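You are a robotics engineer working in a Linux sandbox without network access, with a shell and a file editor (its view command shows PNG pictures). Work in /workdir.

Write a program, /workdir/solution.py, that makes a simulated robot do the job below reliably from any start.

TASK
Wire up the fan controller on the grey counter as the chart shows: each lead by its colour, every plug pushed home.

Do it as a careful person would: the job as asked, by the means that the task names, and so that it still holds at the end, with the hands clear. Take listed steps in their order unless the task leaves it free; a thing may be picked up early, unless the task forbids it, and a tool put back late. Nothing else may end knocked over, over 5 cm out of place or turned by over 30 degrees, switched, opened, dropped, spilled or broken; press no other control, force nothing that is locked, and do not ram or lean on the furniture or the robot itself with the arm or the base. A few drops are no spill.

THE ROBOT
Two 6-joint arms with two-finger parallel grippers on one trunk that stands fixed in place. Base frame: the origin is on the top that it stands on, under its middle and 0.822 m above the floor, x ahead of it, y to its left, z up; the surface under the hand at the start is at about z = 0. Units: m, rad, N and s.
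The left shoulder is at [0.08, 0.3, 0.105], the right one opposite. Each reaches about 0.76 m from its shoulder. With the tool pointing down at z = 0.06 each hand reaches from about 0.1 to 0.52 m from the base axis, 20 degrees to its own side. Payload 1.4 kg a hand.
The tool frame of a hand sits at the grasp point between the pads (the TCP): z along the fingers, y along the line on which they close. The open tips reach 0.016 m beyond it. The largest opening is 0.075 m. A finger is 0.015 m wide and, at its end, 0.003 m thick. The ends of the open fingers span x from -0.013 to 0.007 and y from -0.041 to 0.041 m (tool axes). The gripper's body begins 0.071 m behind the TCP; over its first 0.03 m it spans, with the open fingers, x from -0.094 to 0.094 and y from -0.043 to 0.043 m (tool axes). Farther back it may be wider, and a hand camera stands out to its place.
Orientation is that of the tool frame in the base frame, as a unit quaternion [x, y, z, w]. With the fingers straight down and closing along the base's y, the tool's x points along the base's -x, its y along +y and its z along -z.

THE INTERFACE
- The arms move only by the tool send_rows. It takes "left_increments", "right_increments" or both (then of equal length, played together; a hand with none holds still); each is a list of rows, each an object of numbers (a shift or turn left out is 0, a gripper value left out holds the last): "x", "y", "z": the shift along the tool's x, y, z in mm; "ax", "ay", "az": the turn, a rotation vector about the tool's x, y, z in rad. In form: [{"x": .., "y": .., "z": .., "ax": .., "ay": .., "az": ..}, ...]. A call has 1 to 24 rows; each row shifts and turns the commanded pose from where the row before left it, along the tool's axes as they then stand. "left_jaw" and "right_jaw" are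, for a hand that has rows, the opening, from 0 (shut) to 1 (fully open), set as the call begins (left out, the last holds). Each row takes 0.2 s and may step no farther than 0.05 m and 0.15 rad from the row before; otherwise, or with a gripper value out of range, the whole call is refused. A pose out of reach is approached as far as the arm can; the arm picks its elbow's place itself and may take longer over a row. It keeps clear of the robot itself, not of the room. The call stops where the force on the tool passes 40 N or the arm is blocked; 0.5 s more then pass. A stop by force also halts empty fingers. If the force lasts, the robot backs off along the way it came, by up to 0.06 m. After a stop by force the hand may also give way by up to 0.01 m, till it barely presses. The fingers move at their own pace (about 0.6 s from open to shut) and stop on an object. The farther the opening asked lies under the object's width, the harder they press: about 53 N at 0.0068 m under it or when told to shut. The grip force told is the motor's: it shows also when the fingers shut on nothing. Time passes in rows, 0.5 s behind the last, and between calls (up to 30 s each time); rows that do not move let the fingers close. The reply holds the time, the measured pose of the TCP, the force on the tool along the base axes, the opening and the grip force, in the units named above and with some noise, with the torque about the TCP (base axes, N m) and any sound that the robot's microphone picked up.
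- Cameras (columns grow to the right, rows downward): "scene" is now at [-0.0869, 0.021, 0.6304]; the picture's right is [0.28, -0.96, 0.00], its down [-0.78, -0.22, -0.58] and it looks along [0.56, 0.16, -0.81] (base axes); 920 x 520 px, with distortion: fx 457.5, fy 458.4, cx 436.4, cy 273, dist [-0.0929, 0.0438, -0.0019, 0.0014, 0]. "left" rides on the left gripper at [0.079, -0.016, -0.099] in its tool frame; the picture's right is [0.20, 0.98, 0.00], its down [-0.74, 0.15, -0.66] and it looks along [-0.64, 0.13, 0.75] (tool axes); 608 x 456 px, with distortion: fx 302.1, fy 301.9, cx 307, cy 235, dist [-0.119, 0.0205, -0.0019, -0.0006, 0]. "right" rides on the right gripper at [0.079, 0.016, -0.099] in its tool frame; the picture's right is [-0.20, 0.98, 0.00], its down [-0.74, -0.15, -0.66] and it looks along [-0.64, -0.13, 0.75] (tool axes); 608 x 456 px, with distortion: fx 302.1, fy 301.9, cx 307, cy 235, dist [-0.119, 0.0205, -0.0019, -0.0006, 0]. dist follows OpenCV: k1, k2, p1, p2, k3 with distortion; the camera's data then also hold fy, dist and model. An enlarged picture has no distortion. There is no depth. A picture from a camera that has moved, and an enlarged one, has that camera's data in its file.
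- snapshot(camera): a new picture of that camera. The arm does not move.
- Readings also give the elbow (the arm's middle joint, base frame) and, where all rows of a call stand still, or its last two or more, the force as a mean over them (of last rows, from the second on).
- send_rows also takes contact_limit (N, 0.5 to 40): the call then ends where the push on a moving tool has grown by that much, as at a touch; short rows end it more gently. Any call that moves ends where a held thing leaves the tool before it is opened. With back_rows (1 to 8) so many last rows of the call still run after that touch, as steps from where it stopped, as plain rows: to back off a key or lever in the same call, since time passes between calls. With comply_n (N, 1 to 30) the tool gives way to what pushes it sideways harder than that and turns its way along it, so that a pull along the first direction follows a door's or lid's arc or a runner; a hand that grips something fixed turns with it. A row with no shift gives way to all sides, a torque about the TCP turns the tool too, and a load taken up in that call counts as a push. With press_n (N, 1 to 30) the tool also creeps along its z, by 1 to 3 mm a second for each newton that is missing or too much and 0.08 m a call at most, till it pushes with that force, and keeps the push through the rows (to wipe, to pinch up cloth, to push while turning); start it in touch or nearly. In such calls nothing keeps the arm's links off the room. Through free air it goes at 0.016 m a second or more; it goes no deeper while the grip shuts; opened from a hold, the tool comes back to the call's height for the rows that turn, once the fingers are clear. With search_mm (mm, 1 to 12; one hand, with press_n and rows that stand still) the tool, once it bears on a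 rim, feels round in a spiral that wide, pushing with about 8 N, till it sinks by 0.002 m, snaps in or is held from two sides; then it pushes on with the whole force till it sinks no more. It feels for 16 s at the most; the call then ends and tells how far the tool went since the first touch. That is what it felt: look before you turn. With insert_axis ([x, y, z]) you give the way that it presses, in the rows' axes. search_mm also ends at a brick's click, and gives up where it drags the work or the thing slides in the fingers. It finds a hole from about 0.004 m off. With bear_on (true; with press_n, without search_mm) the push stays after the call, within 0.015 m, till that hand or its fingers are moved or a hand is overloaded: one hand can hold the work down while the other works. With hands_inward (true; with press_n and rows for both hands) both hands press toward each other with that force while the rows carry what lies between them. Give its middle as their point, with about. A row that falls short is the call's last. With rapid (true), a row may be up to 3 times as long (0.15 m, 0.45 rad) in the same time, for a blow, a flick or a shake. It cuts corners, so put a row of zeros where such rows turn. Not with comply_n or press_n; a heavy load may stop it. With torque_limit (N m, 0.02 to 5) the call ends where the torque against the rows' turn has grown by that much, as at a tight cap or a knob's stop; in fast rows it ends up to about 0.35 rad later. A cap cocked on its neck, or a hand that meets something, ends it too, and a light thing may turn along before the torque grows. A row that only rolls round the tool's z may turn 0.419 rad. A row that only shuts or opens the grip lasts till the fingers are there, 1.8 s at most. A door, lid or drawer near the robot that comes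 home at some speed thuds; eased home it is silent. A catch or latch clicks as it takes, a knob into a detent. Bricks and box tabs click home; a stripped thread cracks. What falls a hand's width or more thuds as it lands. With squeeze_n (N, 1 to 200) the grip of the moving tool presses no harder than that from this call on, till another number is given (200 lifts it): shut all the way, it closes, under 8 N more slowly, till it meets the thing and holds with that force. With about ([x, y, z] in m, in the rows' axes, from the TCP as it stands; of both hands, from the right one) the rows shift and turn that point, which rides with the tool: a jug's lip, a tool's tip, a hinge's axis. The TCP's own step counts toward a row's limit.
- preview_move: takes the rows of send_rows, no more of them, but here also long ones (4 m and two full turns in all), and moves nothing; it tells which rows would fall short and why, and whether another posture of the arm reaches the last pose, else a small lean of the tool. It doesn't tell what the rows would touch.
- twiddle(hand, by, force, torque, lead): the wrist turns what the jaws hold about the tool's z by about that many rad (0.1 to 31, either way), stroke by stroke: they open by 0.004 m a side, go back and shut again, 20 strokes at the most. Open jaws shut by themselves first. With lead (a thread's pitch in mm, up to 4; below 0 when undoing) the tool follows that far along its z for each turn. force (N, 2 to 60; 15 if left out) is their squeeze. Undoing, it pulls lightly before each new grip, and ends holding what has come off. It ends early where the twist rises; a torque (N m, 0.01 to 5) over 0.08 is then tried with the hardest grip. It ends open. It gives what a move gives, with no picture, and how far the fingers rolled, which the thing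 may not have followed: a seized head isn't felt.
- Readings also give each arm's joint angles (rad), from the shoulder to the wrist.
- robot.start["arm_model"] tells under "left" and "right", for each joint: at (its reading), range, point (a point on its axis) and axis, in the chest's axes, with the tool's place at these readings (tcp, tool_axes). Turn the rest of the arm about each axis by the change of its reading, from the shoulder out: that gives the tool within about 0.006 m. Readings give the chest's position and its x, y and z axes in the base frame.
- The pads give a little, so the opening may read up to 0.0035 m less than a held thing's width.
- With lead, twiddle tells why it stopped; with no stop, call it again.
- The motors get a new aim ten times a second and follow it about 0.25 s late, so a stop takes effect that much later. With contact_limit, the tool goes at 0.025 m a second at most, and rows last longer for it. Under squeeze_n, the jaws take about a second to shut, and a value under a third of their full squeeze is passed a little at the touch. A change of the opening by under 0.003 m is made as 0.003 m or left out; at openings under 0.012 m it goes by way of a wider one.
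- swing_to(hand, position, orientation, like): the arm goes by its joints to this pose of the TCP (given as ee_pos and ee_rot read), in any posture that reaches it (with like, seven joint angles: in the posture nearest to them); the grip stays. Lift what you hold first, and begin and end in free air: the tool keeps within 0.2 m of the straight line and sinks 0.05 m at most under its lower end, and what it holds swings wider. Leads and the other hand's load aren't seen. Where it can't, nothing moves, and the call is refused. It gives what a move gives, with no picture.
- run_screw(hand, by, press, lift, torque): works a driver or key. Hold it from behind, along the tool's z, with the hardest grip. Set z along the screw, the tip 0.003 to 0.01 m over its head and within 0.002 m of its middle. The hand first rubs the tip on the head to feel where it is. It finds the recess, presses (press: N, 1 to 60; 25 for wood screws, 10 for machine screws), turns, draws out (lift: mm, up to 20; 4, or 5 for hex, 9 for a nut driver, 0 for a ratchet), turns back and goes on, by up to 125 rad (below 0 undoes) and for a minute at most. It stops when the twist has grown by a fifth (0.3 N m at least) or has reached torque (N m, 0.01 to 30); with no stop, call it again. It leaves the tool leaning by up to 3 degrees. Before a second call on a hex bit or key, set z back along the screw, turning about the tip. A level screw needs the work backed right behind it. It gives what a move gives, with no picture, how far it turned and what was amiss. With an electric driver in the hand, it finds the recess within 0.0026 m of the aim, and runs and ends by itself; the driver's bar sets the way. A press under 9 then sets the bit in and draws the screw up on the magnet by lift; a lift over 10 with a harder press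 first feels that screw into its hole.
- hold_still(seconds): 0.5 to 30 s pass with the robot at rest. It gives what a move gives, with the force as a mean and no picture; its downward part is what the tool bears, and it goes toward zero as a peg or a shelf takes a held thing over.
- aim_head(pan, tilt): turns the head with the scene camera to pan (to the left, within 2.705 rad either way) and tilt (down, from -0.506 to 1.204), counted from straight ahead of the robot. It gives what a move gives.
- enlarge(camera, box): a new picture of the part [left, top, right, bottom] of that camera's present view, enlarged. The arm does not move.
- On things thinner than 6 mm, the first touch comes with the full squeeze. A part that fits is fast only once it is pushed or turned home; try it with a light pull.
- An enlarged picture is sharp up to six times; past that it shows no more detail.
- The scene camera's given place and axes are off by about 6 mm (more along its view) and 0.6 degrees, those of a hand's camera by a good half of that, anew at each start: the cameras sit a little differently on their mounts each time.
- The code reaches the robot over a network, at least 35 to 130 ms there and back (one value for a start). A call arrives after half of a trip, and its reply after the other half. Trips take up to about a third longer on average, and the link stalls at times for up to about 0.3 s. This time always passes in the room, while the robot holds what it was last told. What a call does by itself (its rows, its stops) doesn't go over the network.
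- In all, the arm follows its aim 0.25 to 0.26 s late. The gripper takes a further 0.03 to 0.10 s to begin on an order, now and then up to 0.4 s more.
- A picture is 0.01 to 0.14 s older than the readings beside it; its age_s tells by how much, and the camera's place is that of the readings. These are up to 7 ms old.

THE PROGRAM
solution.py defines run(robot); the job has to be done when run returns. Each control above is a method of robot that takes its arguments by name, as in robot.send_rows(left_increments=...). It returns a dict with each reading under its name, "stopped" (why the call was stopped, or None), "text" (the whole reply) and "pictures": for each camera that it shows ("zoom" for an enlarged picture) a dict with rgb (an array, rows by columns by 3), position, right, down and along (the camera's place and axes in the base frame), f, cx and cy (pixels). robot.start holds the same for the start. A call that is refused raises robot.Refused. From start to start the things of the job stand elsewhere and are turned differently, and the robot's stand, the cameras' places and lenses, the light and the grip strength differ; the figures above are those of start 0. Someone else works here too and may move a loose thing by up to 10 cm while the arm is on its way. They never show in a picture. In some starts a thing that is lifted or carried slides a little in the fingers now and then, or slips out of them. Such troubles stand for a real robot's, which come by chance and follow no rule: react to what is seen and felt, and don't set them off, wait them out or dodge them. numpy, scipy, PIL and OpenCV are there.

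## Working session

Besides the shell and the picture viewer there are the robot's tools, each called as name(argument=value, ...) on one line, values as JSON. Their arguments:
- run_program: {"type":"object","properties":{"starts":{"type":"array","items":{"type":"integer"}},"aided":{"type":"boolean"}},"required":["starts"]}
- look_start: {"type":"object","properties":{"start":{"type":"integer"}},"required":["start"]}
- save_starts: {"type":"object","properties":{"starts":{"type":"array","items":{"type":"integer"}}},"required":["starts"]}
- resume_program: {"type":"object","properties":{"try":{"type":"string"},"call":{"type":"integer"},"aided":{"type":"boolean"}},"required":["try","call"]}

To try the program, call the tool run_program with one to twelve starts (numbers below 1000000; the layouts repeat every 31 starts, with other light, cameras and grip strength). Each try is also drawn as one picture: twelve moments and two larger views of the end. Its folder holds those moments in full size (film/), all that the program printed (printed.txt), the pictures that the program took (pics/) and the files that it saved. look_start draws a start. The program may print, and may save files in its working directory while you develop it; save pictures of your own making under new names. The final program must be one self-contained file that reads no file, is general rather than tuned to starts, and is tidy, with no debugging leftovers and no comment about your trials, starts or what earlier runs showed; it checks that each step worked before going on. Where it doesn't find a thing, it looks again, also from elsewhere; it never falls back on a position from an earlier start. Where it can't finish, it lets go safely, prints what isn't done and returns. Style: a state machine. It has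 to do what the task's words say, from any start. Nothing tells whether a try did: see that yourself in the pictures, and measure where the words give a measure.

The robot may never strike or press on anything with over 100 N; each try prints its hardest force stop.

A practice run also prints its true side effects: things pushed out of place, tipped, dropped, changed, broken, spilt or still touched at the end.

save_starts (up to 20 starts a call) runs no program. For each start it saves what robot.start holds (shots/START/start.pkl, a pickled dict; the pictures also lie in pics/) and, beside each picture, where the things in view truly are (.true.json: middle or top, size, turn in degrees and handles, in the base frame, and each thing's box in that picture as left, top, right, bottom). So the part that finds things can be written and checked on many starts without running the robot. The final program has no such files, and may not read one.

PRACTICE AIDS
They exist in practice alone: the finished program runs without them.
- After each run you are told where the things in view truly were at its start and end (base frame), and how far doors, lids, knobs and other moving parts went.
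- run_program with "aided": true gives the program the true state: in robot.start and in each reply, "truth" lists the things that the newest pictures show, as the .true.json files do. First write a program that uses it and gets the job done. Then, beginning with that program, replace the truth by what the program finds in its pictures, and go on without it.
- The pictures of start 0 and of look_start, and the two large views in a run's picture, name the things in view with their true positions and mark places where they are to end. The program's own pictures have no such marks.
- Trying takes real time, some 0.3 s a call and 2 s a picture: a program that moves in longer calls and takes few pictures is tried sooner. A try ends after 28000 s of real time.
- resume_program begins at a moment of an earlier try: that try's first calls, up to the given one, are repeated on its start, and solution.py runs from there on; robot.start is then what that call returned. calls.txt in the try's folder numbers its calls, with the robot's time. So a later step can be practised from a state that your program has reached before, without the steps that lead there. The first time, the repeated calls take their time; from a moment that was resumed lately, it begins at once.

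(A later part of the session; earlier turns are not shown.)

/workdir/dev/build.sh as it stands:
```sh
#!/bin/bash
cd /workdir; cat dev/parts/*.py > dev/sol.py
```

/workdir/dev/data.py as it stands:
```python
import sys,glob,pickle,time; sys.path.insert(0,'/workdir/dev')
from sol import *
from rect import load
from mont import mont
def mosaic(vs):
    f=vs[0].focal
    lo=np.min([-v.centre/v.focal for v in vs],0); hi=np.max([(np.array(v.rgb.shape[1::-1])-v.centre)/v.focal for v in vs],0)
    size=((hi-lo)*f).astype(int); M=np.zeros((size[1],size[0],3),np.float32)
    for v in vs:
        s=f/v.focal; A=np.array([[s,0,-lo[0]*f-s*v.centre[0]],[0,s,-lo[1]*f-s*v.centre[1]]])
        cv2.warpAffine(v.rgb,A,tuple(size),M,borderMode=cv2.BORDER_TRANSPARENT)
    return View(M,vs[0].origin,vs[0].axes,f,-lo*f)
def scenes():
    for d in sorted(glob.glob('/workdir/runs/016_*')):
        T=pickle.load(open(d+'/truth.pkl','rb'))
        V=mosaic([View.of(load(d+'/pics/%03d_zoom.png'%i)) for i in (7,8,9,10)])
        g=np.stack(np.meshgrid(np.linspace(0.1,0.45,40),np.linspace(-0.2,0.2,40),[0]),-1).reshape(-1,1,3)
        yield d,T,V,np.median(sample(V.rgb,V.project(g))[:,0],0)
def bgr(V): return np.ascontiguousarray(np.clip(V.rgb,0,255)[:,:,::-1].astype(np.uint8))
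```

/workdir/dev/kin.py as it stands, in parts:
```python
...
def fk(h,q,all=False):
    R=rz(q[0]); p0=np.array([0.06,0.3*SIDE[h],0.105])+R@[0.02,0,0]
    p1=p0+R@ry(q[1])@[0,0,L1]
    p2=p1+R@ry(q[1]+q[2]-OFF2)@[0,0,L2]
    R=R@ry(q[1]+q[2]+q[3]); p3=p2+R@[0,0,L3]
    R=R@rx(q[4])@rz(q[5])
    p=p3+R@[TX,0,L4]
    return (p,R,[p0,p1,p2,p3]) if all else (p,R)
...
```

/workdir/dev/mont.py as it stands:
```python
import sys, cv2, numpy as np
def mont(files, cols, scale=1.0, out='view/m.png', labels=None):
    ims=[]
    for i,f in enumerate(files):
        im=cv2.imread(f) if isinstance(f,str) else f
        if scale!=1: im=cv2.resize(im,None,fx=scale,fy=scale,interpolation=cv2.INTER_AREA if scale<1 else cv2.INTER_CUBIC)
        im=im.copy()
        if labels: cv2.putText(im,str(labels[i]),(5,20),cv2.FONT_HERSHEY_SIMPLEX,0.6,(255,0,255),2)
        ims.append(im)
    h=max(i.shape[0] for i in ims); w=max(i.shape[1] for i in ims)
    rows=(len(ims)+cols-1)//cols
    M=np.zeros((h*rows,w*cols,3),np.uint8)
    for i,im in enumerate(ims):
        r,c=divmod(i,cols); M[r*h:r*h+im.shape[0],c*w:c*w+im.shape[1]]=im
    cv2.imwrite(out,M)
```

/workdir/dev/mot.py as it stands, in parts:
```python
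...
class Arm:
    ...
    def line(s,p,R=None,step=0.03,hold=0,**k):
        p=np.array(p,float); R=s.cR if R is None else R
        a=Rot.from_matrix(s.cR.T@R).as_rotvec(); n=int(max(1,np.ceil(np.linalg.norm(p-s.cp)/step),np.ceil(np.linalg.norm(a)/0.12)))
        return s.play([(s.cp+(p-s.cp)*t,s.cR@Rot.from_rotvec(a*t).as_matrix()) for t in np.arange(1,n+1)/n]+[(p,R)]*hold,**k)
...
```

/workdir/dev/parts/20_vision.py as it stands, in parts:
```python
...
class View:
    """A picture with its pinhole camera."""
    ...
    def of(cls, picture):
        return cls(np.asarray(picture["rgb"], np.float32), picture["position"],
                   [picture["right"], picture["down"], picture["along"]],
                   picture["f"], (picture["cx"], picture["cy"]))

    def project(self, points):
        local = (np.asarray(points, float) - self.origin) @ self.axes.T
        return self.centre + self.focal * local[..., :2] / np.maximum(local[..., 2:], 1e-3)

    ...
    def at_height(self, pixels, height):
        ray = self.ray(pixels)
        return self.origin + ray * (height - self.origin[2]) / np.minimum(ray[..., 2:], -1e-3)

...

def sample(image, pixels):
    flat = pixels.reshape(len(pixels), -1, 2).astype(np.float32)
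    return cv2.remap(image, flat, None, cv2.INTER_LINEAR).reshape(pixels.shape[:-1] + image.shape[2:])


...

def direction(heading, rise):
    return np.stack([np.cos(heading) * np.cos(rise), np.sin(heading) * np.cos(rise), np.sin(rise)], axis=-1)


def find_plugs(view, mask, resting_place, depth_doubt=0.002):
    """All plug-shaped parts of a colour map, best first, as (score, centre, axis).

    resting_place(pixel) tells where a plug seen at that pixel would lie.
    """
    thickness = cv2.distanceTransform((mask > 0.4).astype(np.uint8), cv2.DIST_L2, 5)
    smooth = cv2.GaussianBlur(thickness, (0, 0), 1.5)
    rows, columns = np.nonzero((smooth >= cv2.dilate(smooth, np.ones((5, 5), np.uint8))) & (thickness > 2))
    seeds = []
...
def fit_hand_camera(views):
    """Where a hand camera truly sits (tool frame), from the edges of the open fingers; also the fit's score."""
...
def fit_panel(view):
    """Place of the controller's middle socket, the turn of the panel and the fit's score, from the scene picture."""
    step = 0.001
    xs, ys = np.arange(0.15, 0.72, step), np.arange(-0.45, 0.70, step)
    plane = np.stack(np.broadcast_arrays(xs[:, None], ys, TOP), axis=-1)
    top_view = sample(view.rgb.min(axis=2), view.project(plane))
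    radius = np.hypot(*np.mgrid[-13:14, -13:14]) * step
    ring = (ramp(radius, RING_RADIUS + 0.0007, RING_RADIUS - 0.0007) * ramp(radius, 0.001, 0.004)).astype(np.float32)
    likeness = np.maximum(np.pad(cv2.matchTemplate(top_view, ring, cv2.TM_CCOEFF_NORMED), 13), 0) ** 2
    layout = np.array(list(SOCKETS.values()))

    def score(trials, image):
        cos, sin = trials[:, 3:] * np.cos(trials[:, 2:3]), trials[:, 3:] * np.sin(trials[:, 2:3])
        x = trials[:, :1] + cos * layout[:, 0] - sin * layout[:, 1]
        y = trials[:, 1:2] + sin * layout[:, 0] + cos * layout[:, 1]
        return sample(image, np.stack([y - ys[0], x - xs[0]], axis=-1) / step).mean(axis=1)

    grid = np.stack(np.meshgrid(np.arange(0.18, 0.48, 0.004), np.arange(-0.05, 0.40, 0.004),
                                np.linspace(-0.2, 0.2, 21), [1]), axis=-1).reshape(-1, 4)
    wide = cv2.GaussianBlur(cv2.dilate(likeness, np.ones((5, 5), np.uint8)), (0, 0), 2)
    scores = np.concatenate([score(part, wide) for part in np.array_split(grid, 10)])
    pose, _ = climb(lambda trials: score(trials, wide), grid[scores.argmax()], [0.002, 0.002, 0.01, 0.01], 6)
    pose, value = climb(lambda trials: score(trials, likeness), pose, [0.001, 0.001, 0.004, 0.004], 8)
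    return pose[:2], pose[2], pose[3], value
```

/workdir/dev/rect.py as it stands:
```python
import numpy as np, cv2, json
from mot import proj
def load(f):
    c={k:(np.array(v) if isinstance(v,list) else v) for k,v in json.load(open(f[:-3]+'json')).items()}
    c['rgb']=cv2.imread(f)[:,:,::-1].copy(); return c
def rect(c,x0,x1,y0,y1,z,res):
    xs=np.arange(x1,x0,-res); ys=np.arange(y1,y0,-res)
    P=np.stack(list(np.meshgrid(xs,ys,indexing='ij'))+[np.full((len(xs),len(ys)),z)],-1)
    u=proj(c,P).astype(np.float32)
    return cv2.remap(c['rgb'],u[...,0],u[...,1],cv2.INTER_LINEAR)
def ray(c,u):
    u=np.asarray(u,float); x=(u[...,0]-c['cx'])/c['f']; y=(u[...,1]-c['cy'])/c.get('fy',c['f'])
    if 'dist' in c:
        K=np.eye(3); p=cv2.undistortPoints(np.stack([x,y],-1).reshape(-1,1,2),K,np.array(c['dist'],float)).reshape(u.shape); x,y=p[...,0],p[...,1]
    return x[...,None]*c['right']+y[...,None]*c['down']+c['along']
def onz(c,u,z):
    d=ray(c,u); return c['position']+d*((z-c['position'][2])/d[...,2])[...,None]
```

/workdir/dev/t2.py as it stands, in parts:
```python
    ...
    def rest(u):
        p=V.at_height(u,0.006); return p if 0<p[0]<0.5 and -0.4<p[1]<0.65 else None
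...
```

View /workdir/view/m0.png

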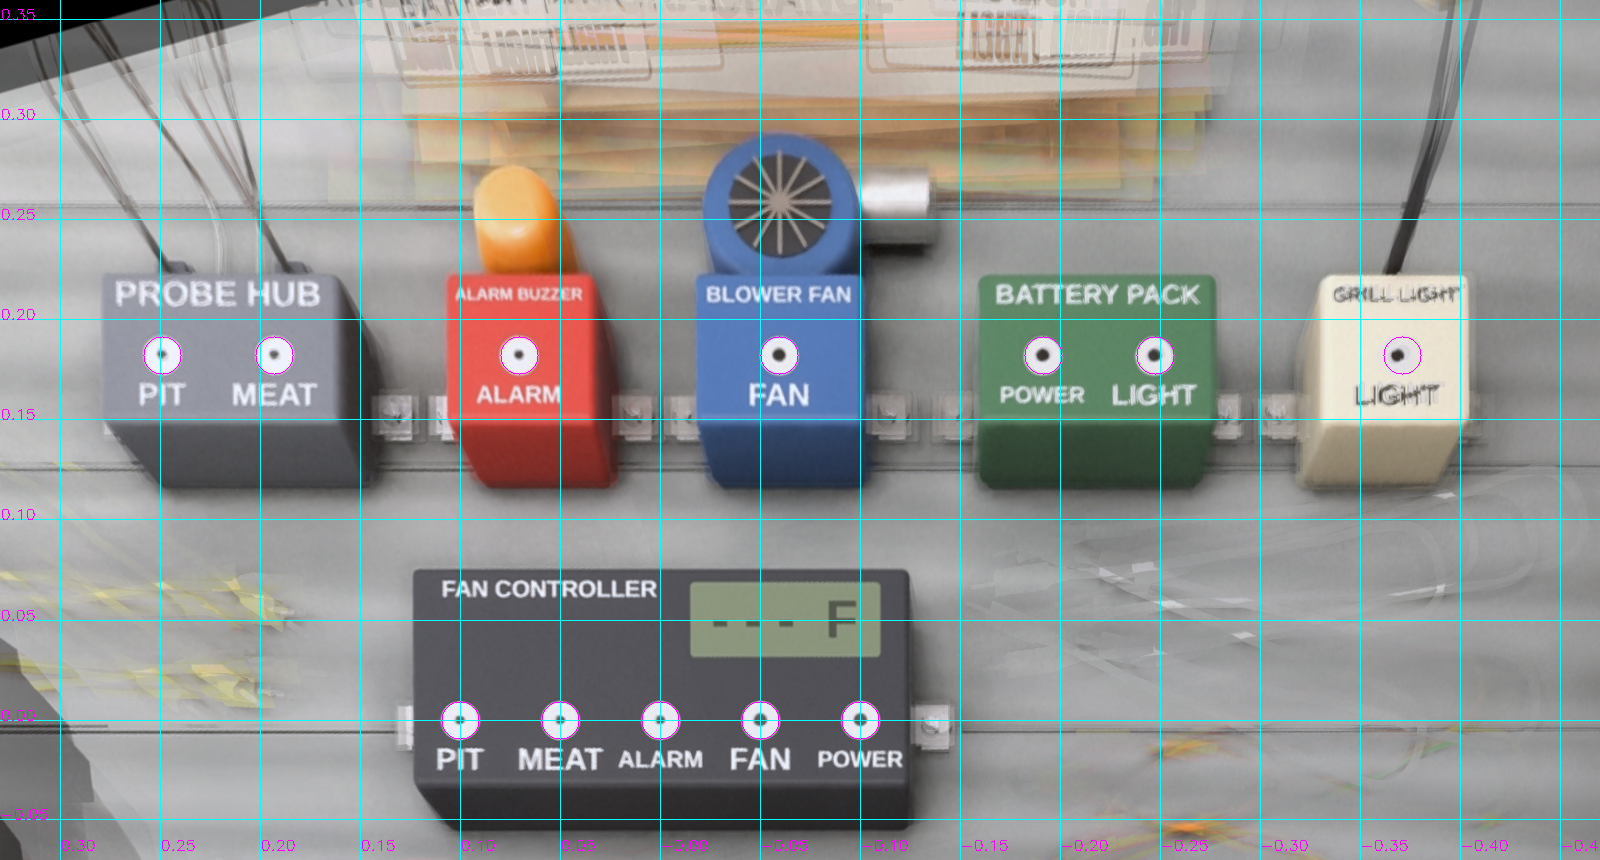

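```bash
cd /workdir; cat > dev/parts/00_head.py <<'E'
"""Wires the fan controller: each plug is picked up, stood upright in the fingers and pushed into its socket."""
from dataclasses import dataclass
from itertools import product

import cv2
import numpy as np
from numpy.linalg import norm
from scipy.spatial.transform import Rotation

# The chart, in an order that works outward from the middle, so that a hand never works between two arches of cable.
WIRING = [("blue", "controller FAN", "blower FAN"), ("white", "controller ALARM", "buzzer ALARM"),
          ("green", "controller MEAT", "hub MEAT"), ("yellow", "controller PIT", "hub PIT"),
          ("red", "controller POWER", "battery POWER"), ("orange", "battery LIGHT", "grill LIGHT")]

# The leads: hue range in degrees, and the measures of their plugs.
HUES = {"red": (-14, 12), "orange": (17, 35), "yellow": (39, 76), "green": (115, 160), "blue": (205, 240)}
PIN_LENGTH = {"yellow": 0.014, "green": 0.014, "white": 0.014, "blue": 0.010, "red": 0.010, "orange": 0.010}
PIN_RADIUS = {"yellow": 0.00175, "green": 0.00175, "white": 0.00175, "blue": 0.00275, "red": 0.00275, "orange": 0.00275}
BODY, RADIUS, CORNER_RADIUS = 0.028, 0.0056, 0.006
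TETHER = 0.31  # how far from its seated end a lead's free plug may be taken

# The screwed-down devices, measured from the controller's middle socket: sockets (x, y), blocks (x0, x1, y0, y1, top).
RING_RADIUS, TOP = 0.0095, 0.040
SOCKETS = {
    "controller PIT": (0, 0.1), "controller MEAT": (0, 0.05), "controller ALARM": (0, 0),
    "controller FAN": (0, -0.05), "controller POWER": (0, -0.1),
    "hub PIT": (0.1825, 0.249), "hub MEAT": (0.1825, 0.193), "buzzer ALARM": (0.1825, 0.0705),
    "blower FAN": (0.1825, -0.0595), "battery POWER": (0.1825, -0.1915), "battery LIGHT": (0.1825, -0.2475),
    "grill LIGHT": (0.1825, -0.369)}
CASES = np.array([(-0.034, 0.075, -0.124, 0.124, TOP), (0.149, 0.222, 0.162, 0.279, TOP),
                  (0.149, 0.222, 0.033, 0.107, TOP), (0.149, 0.222, -0.099, -0.018, TOP),
                  (0.149, 0.222, -0.278, -0.160, TOP), (0.149, 0.222, -0.405, -0.331, TOP)])
TABS = np.array([(0.008, 0.032, -0.146, 0.146, 0.005), (0.173, 0.198, -0.427, 0.301, 0.005)])
BACKDROP = np.array([(0.228, 0.300, 0.170, 0.270, 0.14), (0.222, 0.262, 0.048, 0.092, 0.07),
                     (0.222, 0.295, -0.138, -0.020, 0.045), (0.225, 0.300, -0.400, -0.335, 0.18),
                     (0.285, 0.400, -0.300, 0.220, 0.50)])

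# The robot: links, joint ranges, and what stands on the counter (base frame).
SIDE = {"left": 1, "right": -1}
UPPER_ARM, FOREARM, FOREARM_BEND, WRIST, HAND = 0.264, 0.2522, 0.2403, 0.074, np.array([0.044, 0.0, 0.166])
JOINT_LOW = np.array([-2.58, -1.535, 0.55, -1.535, -1.535, -2.059])
JOINT_HIGH = np.array([2.58, 2.059, 3.054, 1.535, 1.535, 2.059])
PARK = np.array([0.3, -1.0, 1.9, -0.2, 0.0, 0.0])
ROBOT_FEET = np.array([(0.02, 0.10, 0.26, 0.34, 0.14), (0.02, 0.10, -0.34, -0.26, 0.14),
                       (0.02, 0.10, 0.20, 0.40, 0.02), (0.02, 0.10, -0.40, -0.20, 0.02),
                       (-0.10, 0.06, -0.055, 0.055, 0.70)])

# The hand (tool frame): edges of an open finger, balls (x, y, z, radius) that fill a finger and the rest.
FINGER_EDGES = np.array([
    [[0.0045, 0.0373, 0.0158], [-0.0036, 0.0373, 0.0159]], [[-0.0033, 0.0373, 0.0164], [-0.0134, 0.0375, 0.0061]],
    [[0.0072, 0.0368, 0.0152], [0.0070, 0.0387, -0.0199]], [[0.0072, 0.0402, 0.0144], [0.0069, 0.0442, -0.0069]]])
FINGER_BALLS = np.array([(0.001, 0.002, 0.011, 0.004), (-0.012, 0.002, 0.001, 0.004), (-0.030, 0.004, -0.014, 0.004),
                         (-0.058, 0.007, -0.041, 0.005), (-0.086, 0.008, -0.069, 0.006), (0.001, 0.004, -0.020, 0.006),
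                         (-0.003, 0.012, -0.050, 0.012)])
HAND_BALLS = np.array([(x, y, -0.092, 0.02) for x in (-0.074, -0.044, -0.012) for y in (-0.023, 0.023)]
                      + [(-0.044, 0, -0.13, 0.04), (-0.044, 0, -0.18, 0.04), (0.04, 0, -0.11, 0.02),
                         (0.088, -0.012, -0.11, 0.02), (0.088, 0.012, -0.11, 0.02)])
PINCH = np.array([0.001, 0.0, 0.011])  # where the pads hold a plug
REACH = 0.0205  # how far the plug's body is to stand out from there
FULL_OPENING, PICK_OPENING = 0.075, 0.024
LOW_TILT, INSERT_ANGLE = np.radians(33), np.radians(24)

UP = np.array([0.0, 0.0, 1.0])


class Setback(Exception):
    """A step did not work; the job goes on from a fresh look."""


def unit(vectors):
    return vectors / np.maximum(norm(vectors, axis=-1, keepdims=True), 1e-12)


def ramp(values, zero, one):
    return np.clip((values - zero) / (one - zero), 0, 1)


def wrap(angle):
    return (angle + np.pi) % (2 * np.pi) - np.pi


def bearing(vector):
    return np.arctan2(vector[1], vector[0])


def direction(heading, rise=0.0):
    return np.stack([np.cos(heading) * np.cos(rise), np.sin(heading) * np.cos(rise), np.sin(rise) + 0 * heading], axis=-1)
E
python - <<'E'
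p='/workdir/dev/parts/20_vision.py'; s=open(p).read()
a=s.index('def direction('); b=s.index('def find_plugs'); s=s[:a]+s[b:]
s=s.replace("    return pose[:2], pose[2], pose[3], value","    return pose[:2], pose[2], value")
s=s.replace('''def sample(image, pixels):''','''def stitch(views):
    """One view from several enlargements of the same camera."""
    focal = views[0].focal
    low = np.min([-view.centre / view.focal for view in views], axis=0)
    high = np.max([(np.array(view.rgb.shape[1::-1]) - view.centre) / view.focal for view in views], axis=0)
    width, height = ((high - low) * focal).astype(int)
    rgb = np.zeros((height, width, 3), np.float32)
    for view in views:
        scale = focal / view.focal
        placing = np.column_stack([scale * np.eye(2), -low * focal - scale * view.centre])
        cv2.warpAffine(view.rgb, placing, (width, height), rgb, borderMode=cv2.BORDER_TRANSPARENT)
    return View(rgb, views[0].origin, views[0].axes, focal, -low * focal)


def sample(image, pixels):''')
open(p,'w').write(s)
E
cat > dev/parts/10_kin.py <<'E'


# --------------------------------------------------------------------------- kinematics

def about(axis, angle):
    """Rotation about the x (0), y (1) or z (2) axis."""
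    i, j = (axis + 1) % 3, (axis + 2) % 3
    matrix = np.eye(3)
    matrix[i, i] = matrix[j, j] = np.cos(angle)
    matrix[j, i], matrix[i, j] = np.sin(angle), -np.sin(angle)
    return matrix


def turn_between(start, end):
    """The shortest rotation that takes one direction to another."""
    axis = np.cross(start, end)
    return Rotation.from_rotvec(unit(axis) * np.arctan2(norm(axis), start @ end)).as_matrix()


def tool_axes(heading, tilt):
    """Fingers down with the camera's side toward heading; a positive tilt raises the camera."""
    return about(2, heading) @ about(1, -tilt) @ about(0, np.pi)


def shoulder(hand):
    return np.array([0.06, 0.3 * SIDE[hand], 0.105])


def forward(hand, joints):
    swing, lift, elbow, pitch, yaw, roll = joints
    reach = sum(length * np.array([np.sin(angle), 0, np.cos(angle)]) for length, angle in (
        (UPPER_ARM, lift), (FOREARM, lift + elbow - FOREARM_BEND), (WRIST, lift + elbow + pitch)))
    axes = about(2, swing) @ about(1, lift + elbow + pitch) @ about(0, yaw) @ about(2, roll)
    return shoulder(hand) + about(2, swing) @ (reach + [0.02, 0, 0]) + axes @ HAND, axes


def inverse(hand, place, axes, spare=0.0):
    """Joint angles for a tool pose, or None unless every joint has that much to spare."""
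    wrist = place - axes @ HAND - shoulder(hand)
    swing = bearing(wrist)
    local = about(2, -swing) @ axes
    pitch = np.arctan2(local[0, 2], local[2, 2]) % (2 * np.pi)
    out, up = norm(wrist[:2]) - 0.02 - WRIST * np.sin(pitch), wrist[2] - WRIST * np.cos(pitch)
    cosine = (out ** 2 + up ** 2 - UPPER_ARM ** 2 - FOREARM ** 2) / (2 * UPPER_ARM * FOREARM)
    if abs(cosine) > 1 or norm(wrist[:2]) < 0.07:
        return None
    bend = np.arccos(cosine)
    lift = np.arctan2(out, up) - np.arctan2(FOREARM * np.sin(bend), UPPER_ARM + FOREARM * cosine)
    joints = np.array([swing, lift, bend + FOREARM_BEND, pitch - lift - bend - FOREARM_BEND,
                       np.arcsin(np.clip(-local[1, 2], -1, 1)), np.arctan2(local[1, 0], local[1, 1])])
    return joints if np.all((joints > JOINT_LOW + spare) & (joints < JOINT_HIGH - spare)) else None


def raised(joints, angle):
    """The same arm, leaned back from its shoulder."""
    return joints - [0, angle, 0, 0, 0, 0]


def hand_balls(place, axes, opening):
    """Centres and radii of balls that fill the hand."""
    finger = FINGER_BALLS + [0, opening / 2, 0, 0]
    balls = np.vstack([finger, finger * [1, -1, 1, 1], HAND_BALLS])
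    return place + balls[:, :3] @ axes.T, balls[:, 3]


def block_distance(points, blocks):
    """Distance of each point from the nearest block."""
    low = np.column_stack([blocks[:, 0], blocks[:, 2], -np.ones(len(blocks))])
    outside = np.maximum(low - points[..., None, :], points[..., None, :] - blocks[:, [1, 3, 4]])
    return (norm(np.maximum(outside, 0), axis=-1) + np.minimum(outside.max(axis=-1), 0)).min(axis=-1)
E
cat > dev/parts/30_arm.py <<'E'


# --------------------------------------------------------------------------- the arms

def enlarge(robot, camera, box):
    reply = robot.enlarge(camera=camera, box=[int(round(edge)) for edge in box])
    return View.of(reply["pictures"]["zoom"])


class Arm:
    """One arm: its readings, the pose that it was last told, and its hand camera."""

    def __init__(self, robot, hand):
        self.robot, self.hand = robot, hand
        self.heard = ""
        self.read(robot.start)
        self.told = self.place, self.axes
        picture = robot.start["pictures"][hand]
        lens = View.of(picture)
        self.lens = View(lens.rgb, (lens.origin - self.place) @ self.axes, lens.axes @ self.axes, lens.focal, lens.centre)
        self.grey = None
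        self.ground = 0.0  # the height at which the readings put the counter
        self.parked = False

    def read(self, reply):
        hand, side = self.hand, SIDE[self.hand]
        self.place = np.array(reply[hand + "_ee_pos"], float)
        self.axes = Rotation.from_quat(reply[hand + "_ee_rot"]).as_matrix()
        self.force = np.array(reply[hand + "_wrist_force"], float)
        self.opening = reply[hand + "_gripper_width"]
        angles = reply[hand + "_joint angles"]
        self.joints = np.array([-side * angles[0], angles[1], angles[3], angles[4],
                                -side * (angles[5] - np.pi / 2), -side * angles[6]])
        self.stopped = reply.get("stopped")
        self.heard += "".join(line for line in reply.get("text", "").splitlines() if line.startswith("heard"))
        if self.stopped:
            self.told = self.place, self.axes

    def swing(self, joints):
        """Goes to a posture by the joints."""
        side = SIDE[self.hand]
        self.told = place, axes = forward(self.hand, joints)
        like = [-side * joints[0], joints[1], 0, joints[2], joints[3], np.pi / 2 - side * joints[4], -side * joints[5]]
        self.parked = False
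        self.read(self.robot.swing_to(hand=self.hand, position=place.tolist(), like=[float(angle) for angle in like],
                                      orientation=Rotation.from_matrix(axes).as_quat().tolist()))

    def play(self, poses, opening=None, **options):
        """Sends tool poses as rows; False if the arm was stopped on the way."""
        if opening is not None:
            options[self.hand + "_jaw"] = opening / FULL_OPENING
        self.parked = False
        for first in range(0, len(poses), 24):
            rows = []
            for place, axes in poses[first:first + 24]:
                shift = (place - self.told[0]) @ self.told[1] * 1000
                turn = Rotation.from_matrix(self.told[1].T @ axes).as_rotvec()
                rows.append(dict(zip(("x", "y", "z", "ax", "ay", "az"), map(float, [*shift, *turn]))))
                self.told = place, axes
            self.read(self.robot.send_rows(**{self.hand + "_increments": rows}, **options))
            if self.stopped:
                return False
        return True

    def shift(self, offset, turn=np.eye(3), step=0.02, rest=0, **options):
        """Shifts and turns the told pose along a straight line (base axes)."""
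        (place, axes), vector = self.told, Rotation.from_matrix(turn).as_rotvec()
        count = int(max(1, np.ceil(norm(offset) / step), np.ceil(norm(vector) / 0.1)))
        poses = [(place + np.asarray(offset) * part, Rotation.from_rotvec(vector * part).as_matrix() @ axes)
                 for part in np.arange(1, count + 1) / count]
        return self.play(poses + poses[-1:] * rest, **options)

    def go(self, place, axes, **options):
        """Brings the measured pose to this one."""
        return self.shift(place - self.place, axes @ self.axes.T, **options)

    def grip(self, opening, **options):
        self.shift(np.zeros(3), rest=4, opening=opening, **options)

    def touch(self, depth, limit=3.0):
        """Sinks until the hand meets something; False if it met nothing."""
        return not self.shift(-depth * UP, step=0.003, contact_limit=limit)

    def follow(self, postures, **options):
        """Goes through postures along straight lines of the joints."""
        poses = []
        for start, end in zip(postures, postures[1:]):
            for count in range(1, 200):
                leg = [forward(self.hand, start + (end - start) * part / count) for part in range(count + 1)]
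                if all(norm(a[0] - b[0]) < 0.03 and np.trace(a[1].T @ b[1]) > 1 + 2 * np.cos(0.12)
                       for a, b in zip(leg, leg[1:])):
                    break
            poses += leg[1:]
        return self.play(poses, **options)

    def holds_plug(self):
        return 0.0075 < self.opening < 0.0135

    def look(self, point, width):
        """An enlargement round a point (tool frame), that many of the camera's pixels wide; a view in the tool frame."""
        size = np.array(self.lens.rgb.shape[1::-1], float)
        half = size * min(width / size[0], 1) / 2
        middle = np.clip(self.lens.project(point), half, size - half)
        view = enlarge(self.robot, self.hand, [*(middle - half), *(middle + half)])
        return View(view.rgb, self.lens.origin, self.lens.axes, view.focal, view.centre)

    def in_base(self, view):
        return View(view.rgb, self.place + self.axes @ view.origin, view.axes @ self.axes.T, view.focal, view.centre)

    def look_at(self, point, width):
        return self.in_base(self.look((point - self.place) @ self.axes, width))

    def calibrate(self):
        """Finds the hand camera's true place and the counter's colour in it, over three backgrounds."""
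        side, views, greys = SIDE[self.hand], [], []
        for x, y in ((0.30, 0.28), (0.27, 0.26), (0.24, 0.24), (0.27, 0.20), (0.30, 0.16)):
            place, axes = np.array([x, y * side, 0.13]), tool_axes(-side * 1.9, 0.15)
            self.follow([self.joints, inverse(self.hand, place, axes)], opening=FULL_OPENING)
            views.append(self.look(PINCH, 270))
            greys.append(np.median(views[-1].rgb[:150].reshape(-1, 3), axis=0))
            if len(views) >= 2:
                origin, score = fit_hand_camera(views)
                if score > 0.55:
                    self.lens.origin = origin
                    break
        self.grey = np.median(greys, axis=0)
E
cat > dev/parts/40_world.py <<'E'


# --------------------------------------------------------------------------- the counter

@dataclass
class Plug:
    """A loose plug: the middle of its body and the direction of its pin."""
    centre: np.ndarray
    axis: np.ndarray
    score: float = 1.0

    @property
    def heading(self):
        return bearing(self.axis)

    def grasp(self, tilt, flipped=False):
        """The tool pose that takes it with the pin toward the camera's side, or away from it if flipped."""
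        axes = tool_axes(self.heading + np.pi * flipped, tilt)
        pinch = self.centre - self.axis * (0 if flipped else REACH - BODY / 2)
        return pinch - axes @ PINCH, axes


class Counter:
    """What the scene camera knows: the devices, the seated plugs and the loose leads."""

    def __init__(self, robot):
        self.robot = robot
        self.origin = self.axes = self.view = self.grey = self.lens = None
        self.fixed_colours, self.maps, self.seated = {}, {}, {}

    def to_base(self, points):
        return self.origin + np.asarray(points, float) @ self.axes.T

    def to_panel(self, points):
        return (np.asarray(points, float) - self.origin) @ self.axes

    def socket(self, name):
        return self.to_base([*SOCKETS[name], TOP])

    def aim(self, pan, tilt):
        self.robot.aim_head(pan=pan, tilt=tilt)
        self.lens = View.of(self.robot.snapshot(camera="scene")["pictures"]["scene"])

    def photograph(self):
        """Takes the working area in four enlargements."""
        corners = self.lens.project([[0.05, 0.62, 0], [0.6, 0.62, TOP], [0.6, -0.36, TOP], [0.05, -0.25, 0]])
        low, high = np.maximum(corners.min(axis=0), 0), np.minimum(corners.max(axis=0), self.lens.rgb.shape[1::-1])
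        size = (high - low) * 0.51
        self.view = stitch([enlarge(self.robot, "scene", [*corner, *(corner + size)])
                            for corner in product(*zip(low, high - size))])
        bare = np.stack(np.meshgrid(np.linspace(0.1, 0.45, 40), np.linspace(-0.2, 0.2, 40), [0]), axis=-1)
        self.grey = np.median(sample(self.view.rgb, self.view.project(bare.reshape(-1, 1, 3)))[:, 0], axis=0)
        self.maps = {}

    def find_devices(self):
        self.photograph()
        place, turn, score = fit_panel(self.view)
        if score < 0.45:
            return False
        self.origin, self.axes = np.array([*place, 0]), about(2, turn)
        devices = self.cover(np.vstack([CASES, TABS, BACKDROP]), 0.004)
        self.fixed_colours = {
            colour: cv2.dilate((devices & (self.view.colour_map(colour, self.grey) > 0.3)).astype(np.uint8),
                               np.ones((3, 3), np.uint8)) > 0 for colour in PIN_LENGTH}
        return True

    def cover(self, blocks, margin):
        """The pixels of the scene picture that show these blocks."""
        image = np.zeros(self.view.rgb.shape[:2], np.uint8)
        for x0, x1, y0, y1, top in blocks:
            corners = list(product((x0 - margin, x1 + margin), (y0 - margin, y1 + margin), (0, top + margin)))
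            cv2.fillConvexPoly(image, cv2.convexHull(self.view.project(self.to_base(corners)).astype(np.int32)), 1)
        return image > 0

    def colour_map(self, colour):
        if colour not in self.maps:
            self.maps[colour] = self.view.colour_map(colour, self.grey) * ~self.fixed_colours[colour]
        return self.maps[colour]

    def support_height(self, point):
        x, y, _ = self.to_panel(point)
        return max([0.0] + [top for x0, x1, y0, y1, top in CASES if x0 < x < x1 and y0 < y < y1])

    def resting_place(self, pixel):
        """Where the sight line through a pixel first comes within a plug's radius of the counter or a case."""
        points = np.array([self.view.at_height(pixel, height) for height in np.linspace(TOP + 0.006, 0.006, 21)])
        meets = block_distance(self.to_panel(points), CASES) < 0.0062
        point = points[meets.argmax() if meets.any() else -1]
        on_counter = 0 < point[0] < self.origin[0] + 0.27 and -0.45 < point[1] < 0.68
        return point if on_counter and block_distance(point, ROBOT_FEET) > 0 else None

    def loose_plugs(self, colour):
        found = find_plugs(self.view, self.colour_map(colour), self.resting_place)
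        standing = [self.view.project(self.socket(name) + BODY / 2 * UP)
                    for name, seated in self.seated.items() if seated == colour]
        return [Plug(centre, axis, score) for score, centre, axis in found
                if all(norm(self.view.project(centre) - pixel) > 0.012 * self.view.scale(centre) for pixel in standing)]

    def clutter(self, colours):
        """A function that gives the distance of points on the counter from the nearest of these leads."""
        xs, ys = np.arange(-0.05, 0.65, 0.002), np.arange(-0.5, 0.75, 0.002)
        pixels = self.view.project(np.stack(np.broadcast_arrays(xs[:, None], ys, 0.003), axis=-1))
        leads = sample(np.max([self.colour_map(colour) for colour in colours], axis=0), pixels) > 0.6
        distance = cv2.distanceTransform((~leads).astype(np.uint8), cv2.DIST_L2, 3) * 0.002
        return lambda points: sample(distance, (np.atleast_2d(points)[:, None, 1::-1] - [ys[0], xs[0]]) / 0.002)[:, 0]

    def clearance(self, place, axes, opening=PICK_OPENING, apart_from=None):
        """The hand's distance from the devices, the seated plugs and the robot's own feet."""
        centres, radii = hand_balls(place, axes, opening)
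        standing = [(x - 0.006, x + 0.006, y - 0.006, y + 0.006, TOP + 0.045)
                    for x, y in (SOCKETS[name] for name in self.seated if name != apart_from)]
        distance = np.minimum(block_distance(self.to_panel(centres), np.vstack([CASES, BACKDROP, *standing])),
                              block_distance(centres, ROBOT_FEET))
        return (distance - radii).min()

    def route(self, hand, start, end, opening):
        """Postures that lead from one to another, raised just enough to clear everything."""
        def room(joints):
            place, axes = forward(hand, joints)
            centres, radii = hand_balls(place, axes, opening)
            return min(self.clearance(place, axes, opening), (centres[:, 2] - radii).min() - 0.02)

        for lift in (0, 0.1, 0.2, 0.3, 0.45, 0.6, 0.8):
            first, last = raised(start, lift), raised(end, lift)
            if all(room(first + (last - first) * part) > 0.04 for part in np.linspace(0.1, 0.9, 13)):
                break
        return [start, first, last, end] if lift else [start, end]
E
```

```text
(no output)
```

```bash
cd /workdir; dev/build.sh; cat > dev/t7.py <<'E'
# which picks are feasible for the initial layouts (truth)
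import sys,json; sys.path.insert(0,'/workdir/dev')
from data import *
import kin
q=np.array([0.3,0.4,1.5,0.9,0.3,-0.5]); p,R=forward('left',q); print(norm(p-kin.fk('left',q)[0]),inverse('left',p,R).round(3), forward('left',PARK)[0])
import collections
C=collections.Counter()
for n in range(31):
    f='shots/%d/pics/000_scene.png'%n; c=load(f); t=json.load(open(f[:-3]+'true.json'))['things']
    K=np.array([[c['f'],0,c['cx']],[0,c['fy'],c['cy']],[0,0,1]]); V=View.of(c); V.rgb=cv2.undistort(V.rgb,K,np.array(c['dist'],float))
    o,yaw,val=fit_panel(V); W=Counter(None); W.origin=np.array([*o,0]); W.axes=about(2,yaw)
    s='%2d %s %.2f'%(n,o.round(2),val)
    for col in PIN_LENGTH:
        P=[x for x in t if x['name']==col+' plug']; best={}
        for x in P:
            h=np.radians(x['yaw']+90); a=direction(h)
            if (a[1]>0)!=(col in('green','white','orange')): a=-a
            pl=Plug(np.array(x['centre']),a)
            for hand in SIDE:
                for k,(tilts,flip) in {'D':((33,),False),'f':((15,0,-15,-30),False),'r':((15,0,-15,-30),True)}.items():
                    for tl in tilts:
                        p,R=pl.grasp(np.radians(tl),flip)
                        if inverse(hand,p,R,0.08) is not None and inverse(hand,p+0.05*UP,R,0.05) is not None and W.clearance(p,R)>0.008: best.setdefault(hand[0].upper(),set()).add(k)
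        r=''.join(h+''.join(k for k in 'Dfr' if k in v) for h,v in sorted(best.items())) if P else '?'
        C[col,r]+=1; s+=' %s:%-9s'%(col[0],r)
    if n<6: print(s)
for k in sorted(C): print(k,C[k],end='; ')
E
python dev/t7.py
```

```text
0.0 [ 0.3  0.4  1.5  0.9  0.3 -0.5] [0.1944 0.3416 0.6021]
 0 [0.34 0.14] 0.72 y:LDfr      g:LfRr      w:RDfr      b:LDfr      r:LrRf      o:?        
 1 [0.33 0.13] 0.75 y:LDfr      g:LfRr      w:Rr        b:LDfr      r:LrRf      o:LfRr     
 2 [0.35 0.18] 0.76 y:LDfr      g:LfRr      w:Rr        b:LDfr      r:LDfrRf    o:?        
 3 [0.35 0.14] 0.69 y:Lfr       g:LfRr      w:LfrRr     b:LDfr      r:LrRDfr    o:?        
 4 [0.34 0.23] 0.79 y:Lf        g:LDfRr     w:LfRr      b:LDfr      r:LfrRf     o:?        
 5 [0.33 0.12] 0.73 y:Lf        g:LfrRr     w:Rfr       b:LDfr      r:LfrRf     o:?        
('blue', '?') 3; ('blue', 'LDfr') 24; ('blue', 'LDfrRf') 2; ('blue', 'Lf') 2; ('green', 'LDfRr') 3; ('green', 'LfRDfr') 1; ('green', 'LfRDr') 5; ('green', 'LfRr') 15; ('green', 'LfrRDr') 1; ('green', 'LfrRr') 6; ('orange', '?') 26; ('orange', 'LfRr') 5; ('red', 'LDfr') 1; ('red', 'LDfrRf') 11; ('red', 'LDrRf') 1; ('red', 'LfrRf') 9; ('red', 'LrRDfr') 1; ('red', 'LrRf') 8; ('white', 'LfRDfr') 9; ('white', 'LfRfr') 3; ('white', 'LfRr') 4; ('white', 'LfrRr') 5; ('white', 'RDfr') 3; ('white', 'Rfr') 4; ('white', 'Rr') 3; ('yellow', 'LDfr') 15; ('yellow', 'Lf') 9; ('yellow', 'Lfr') 7; 
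```

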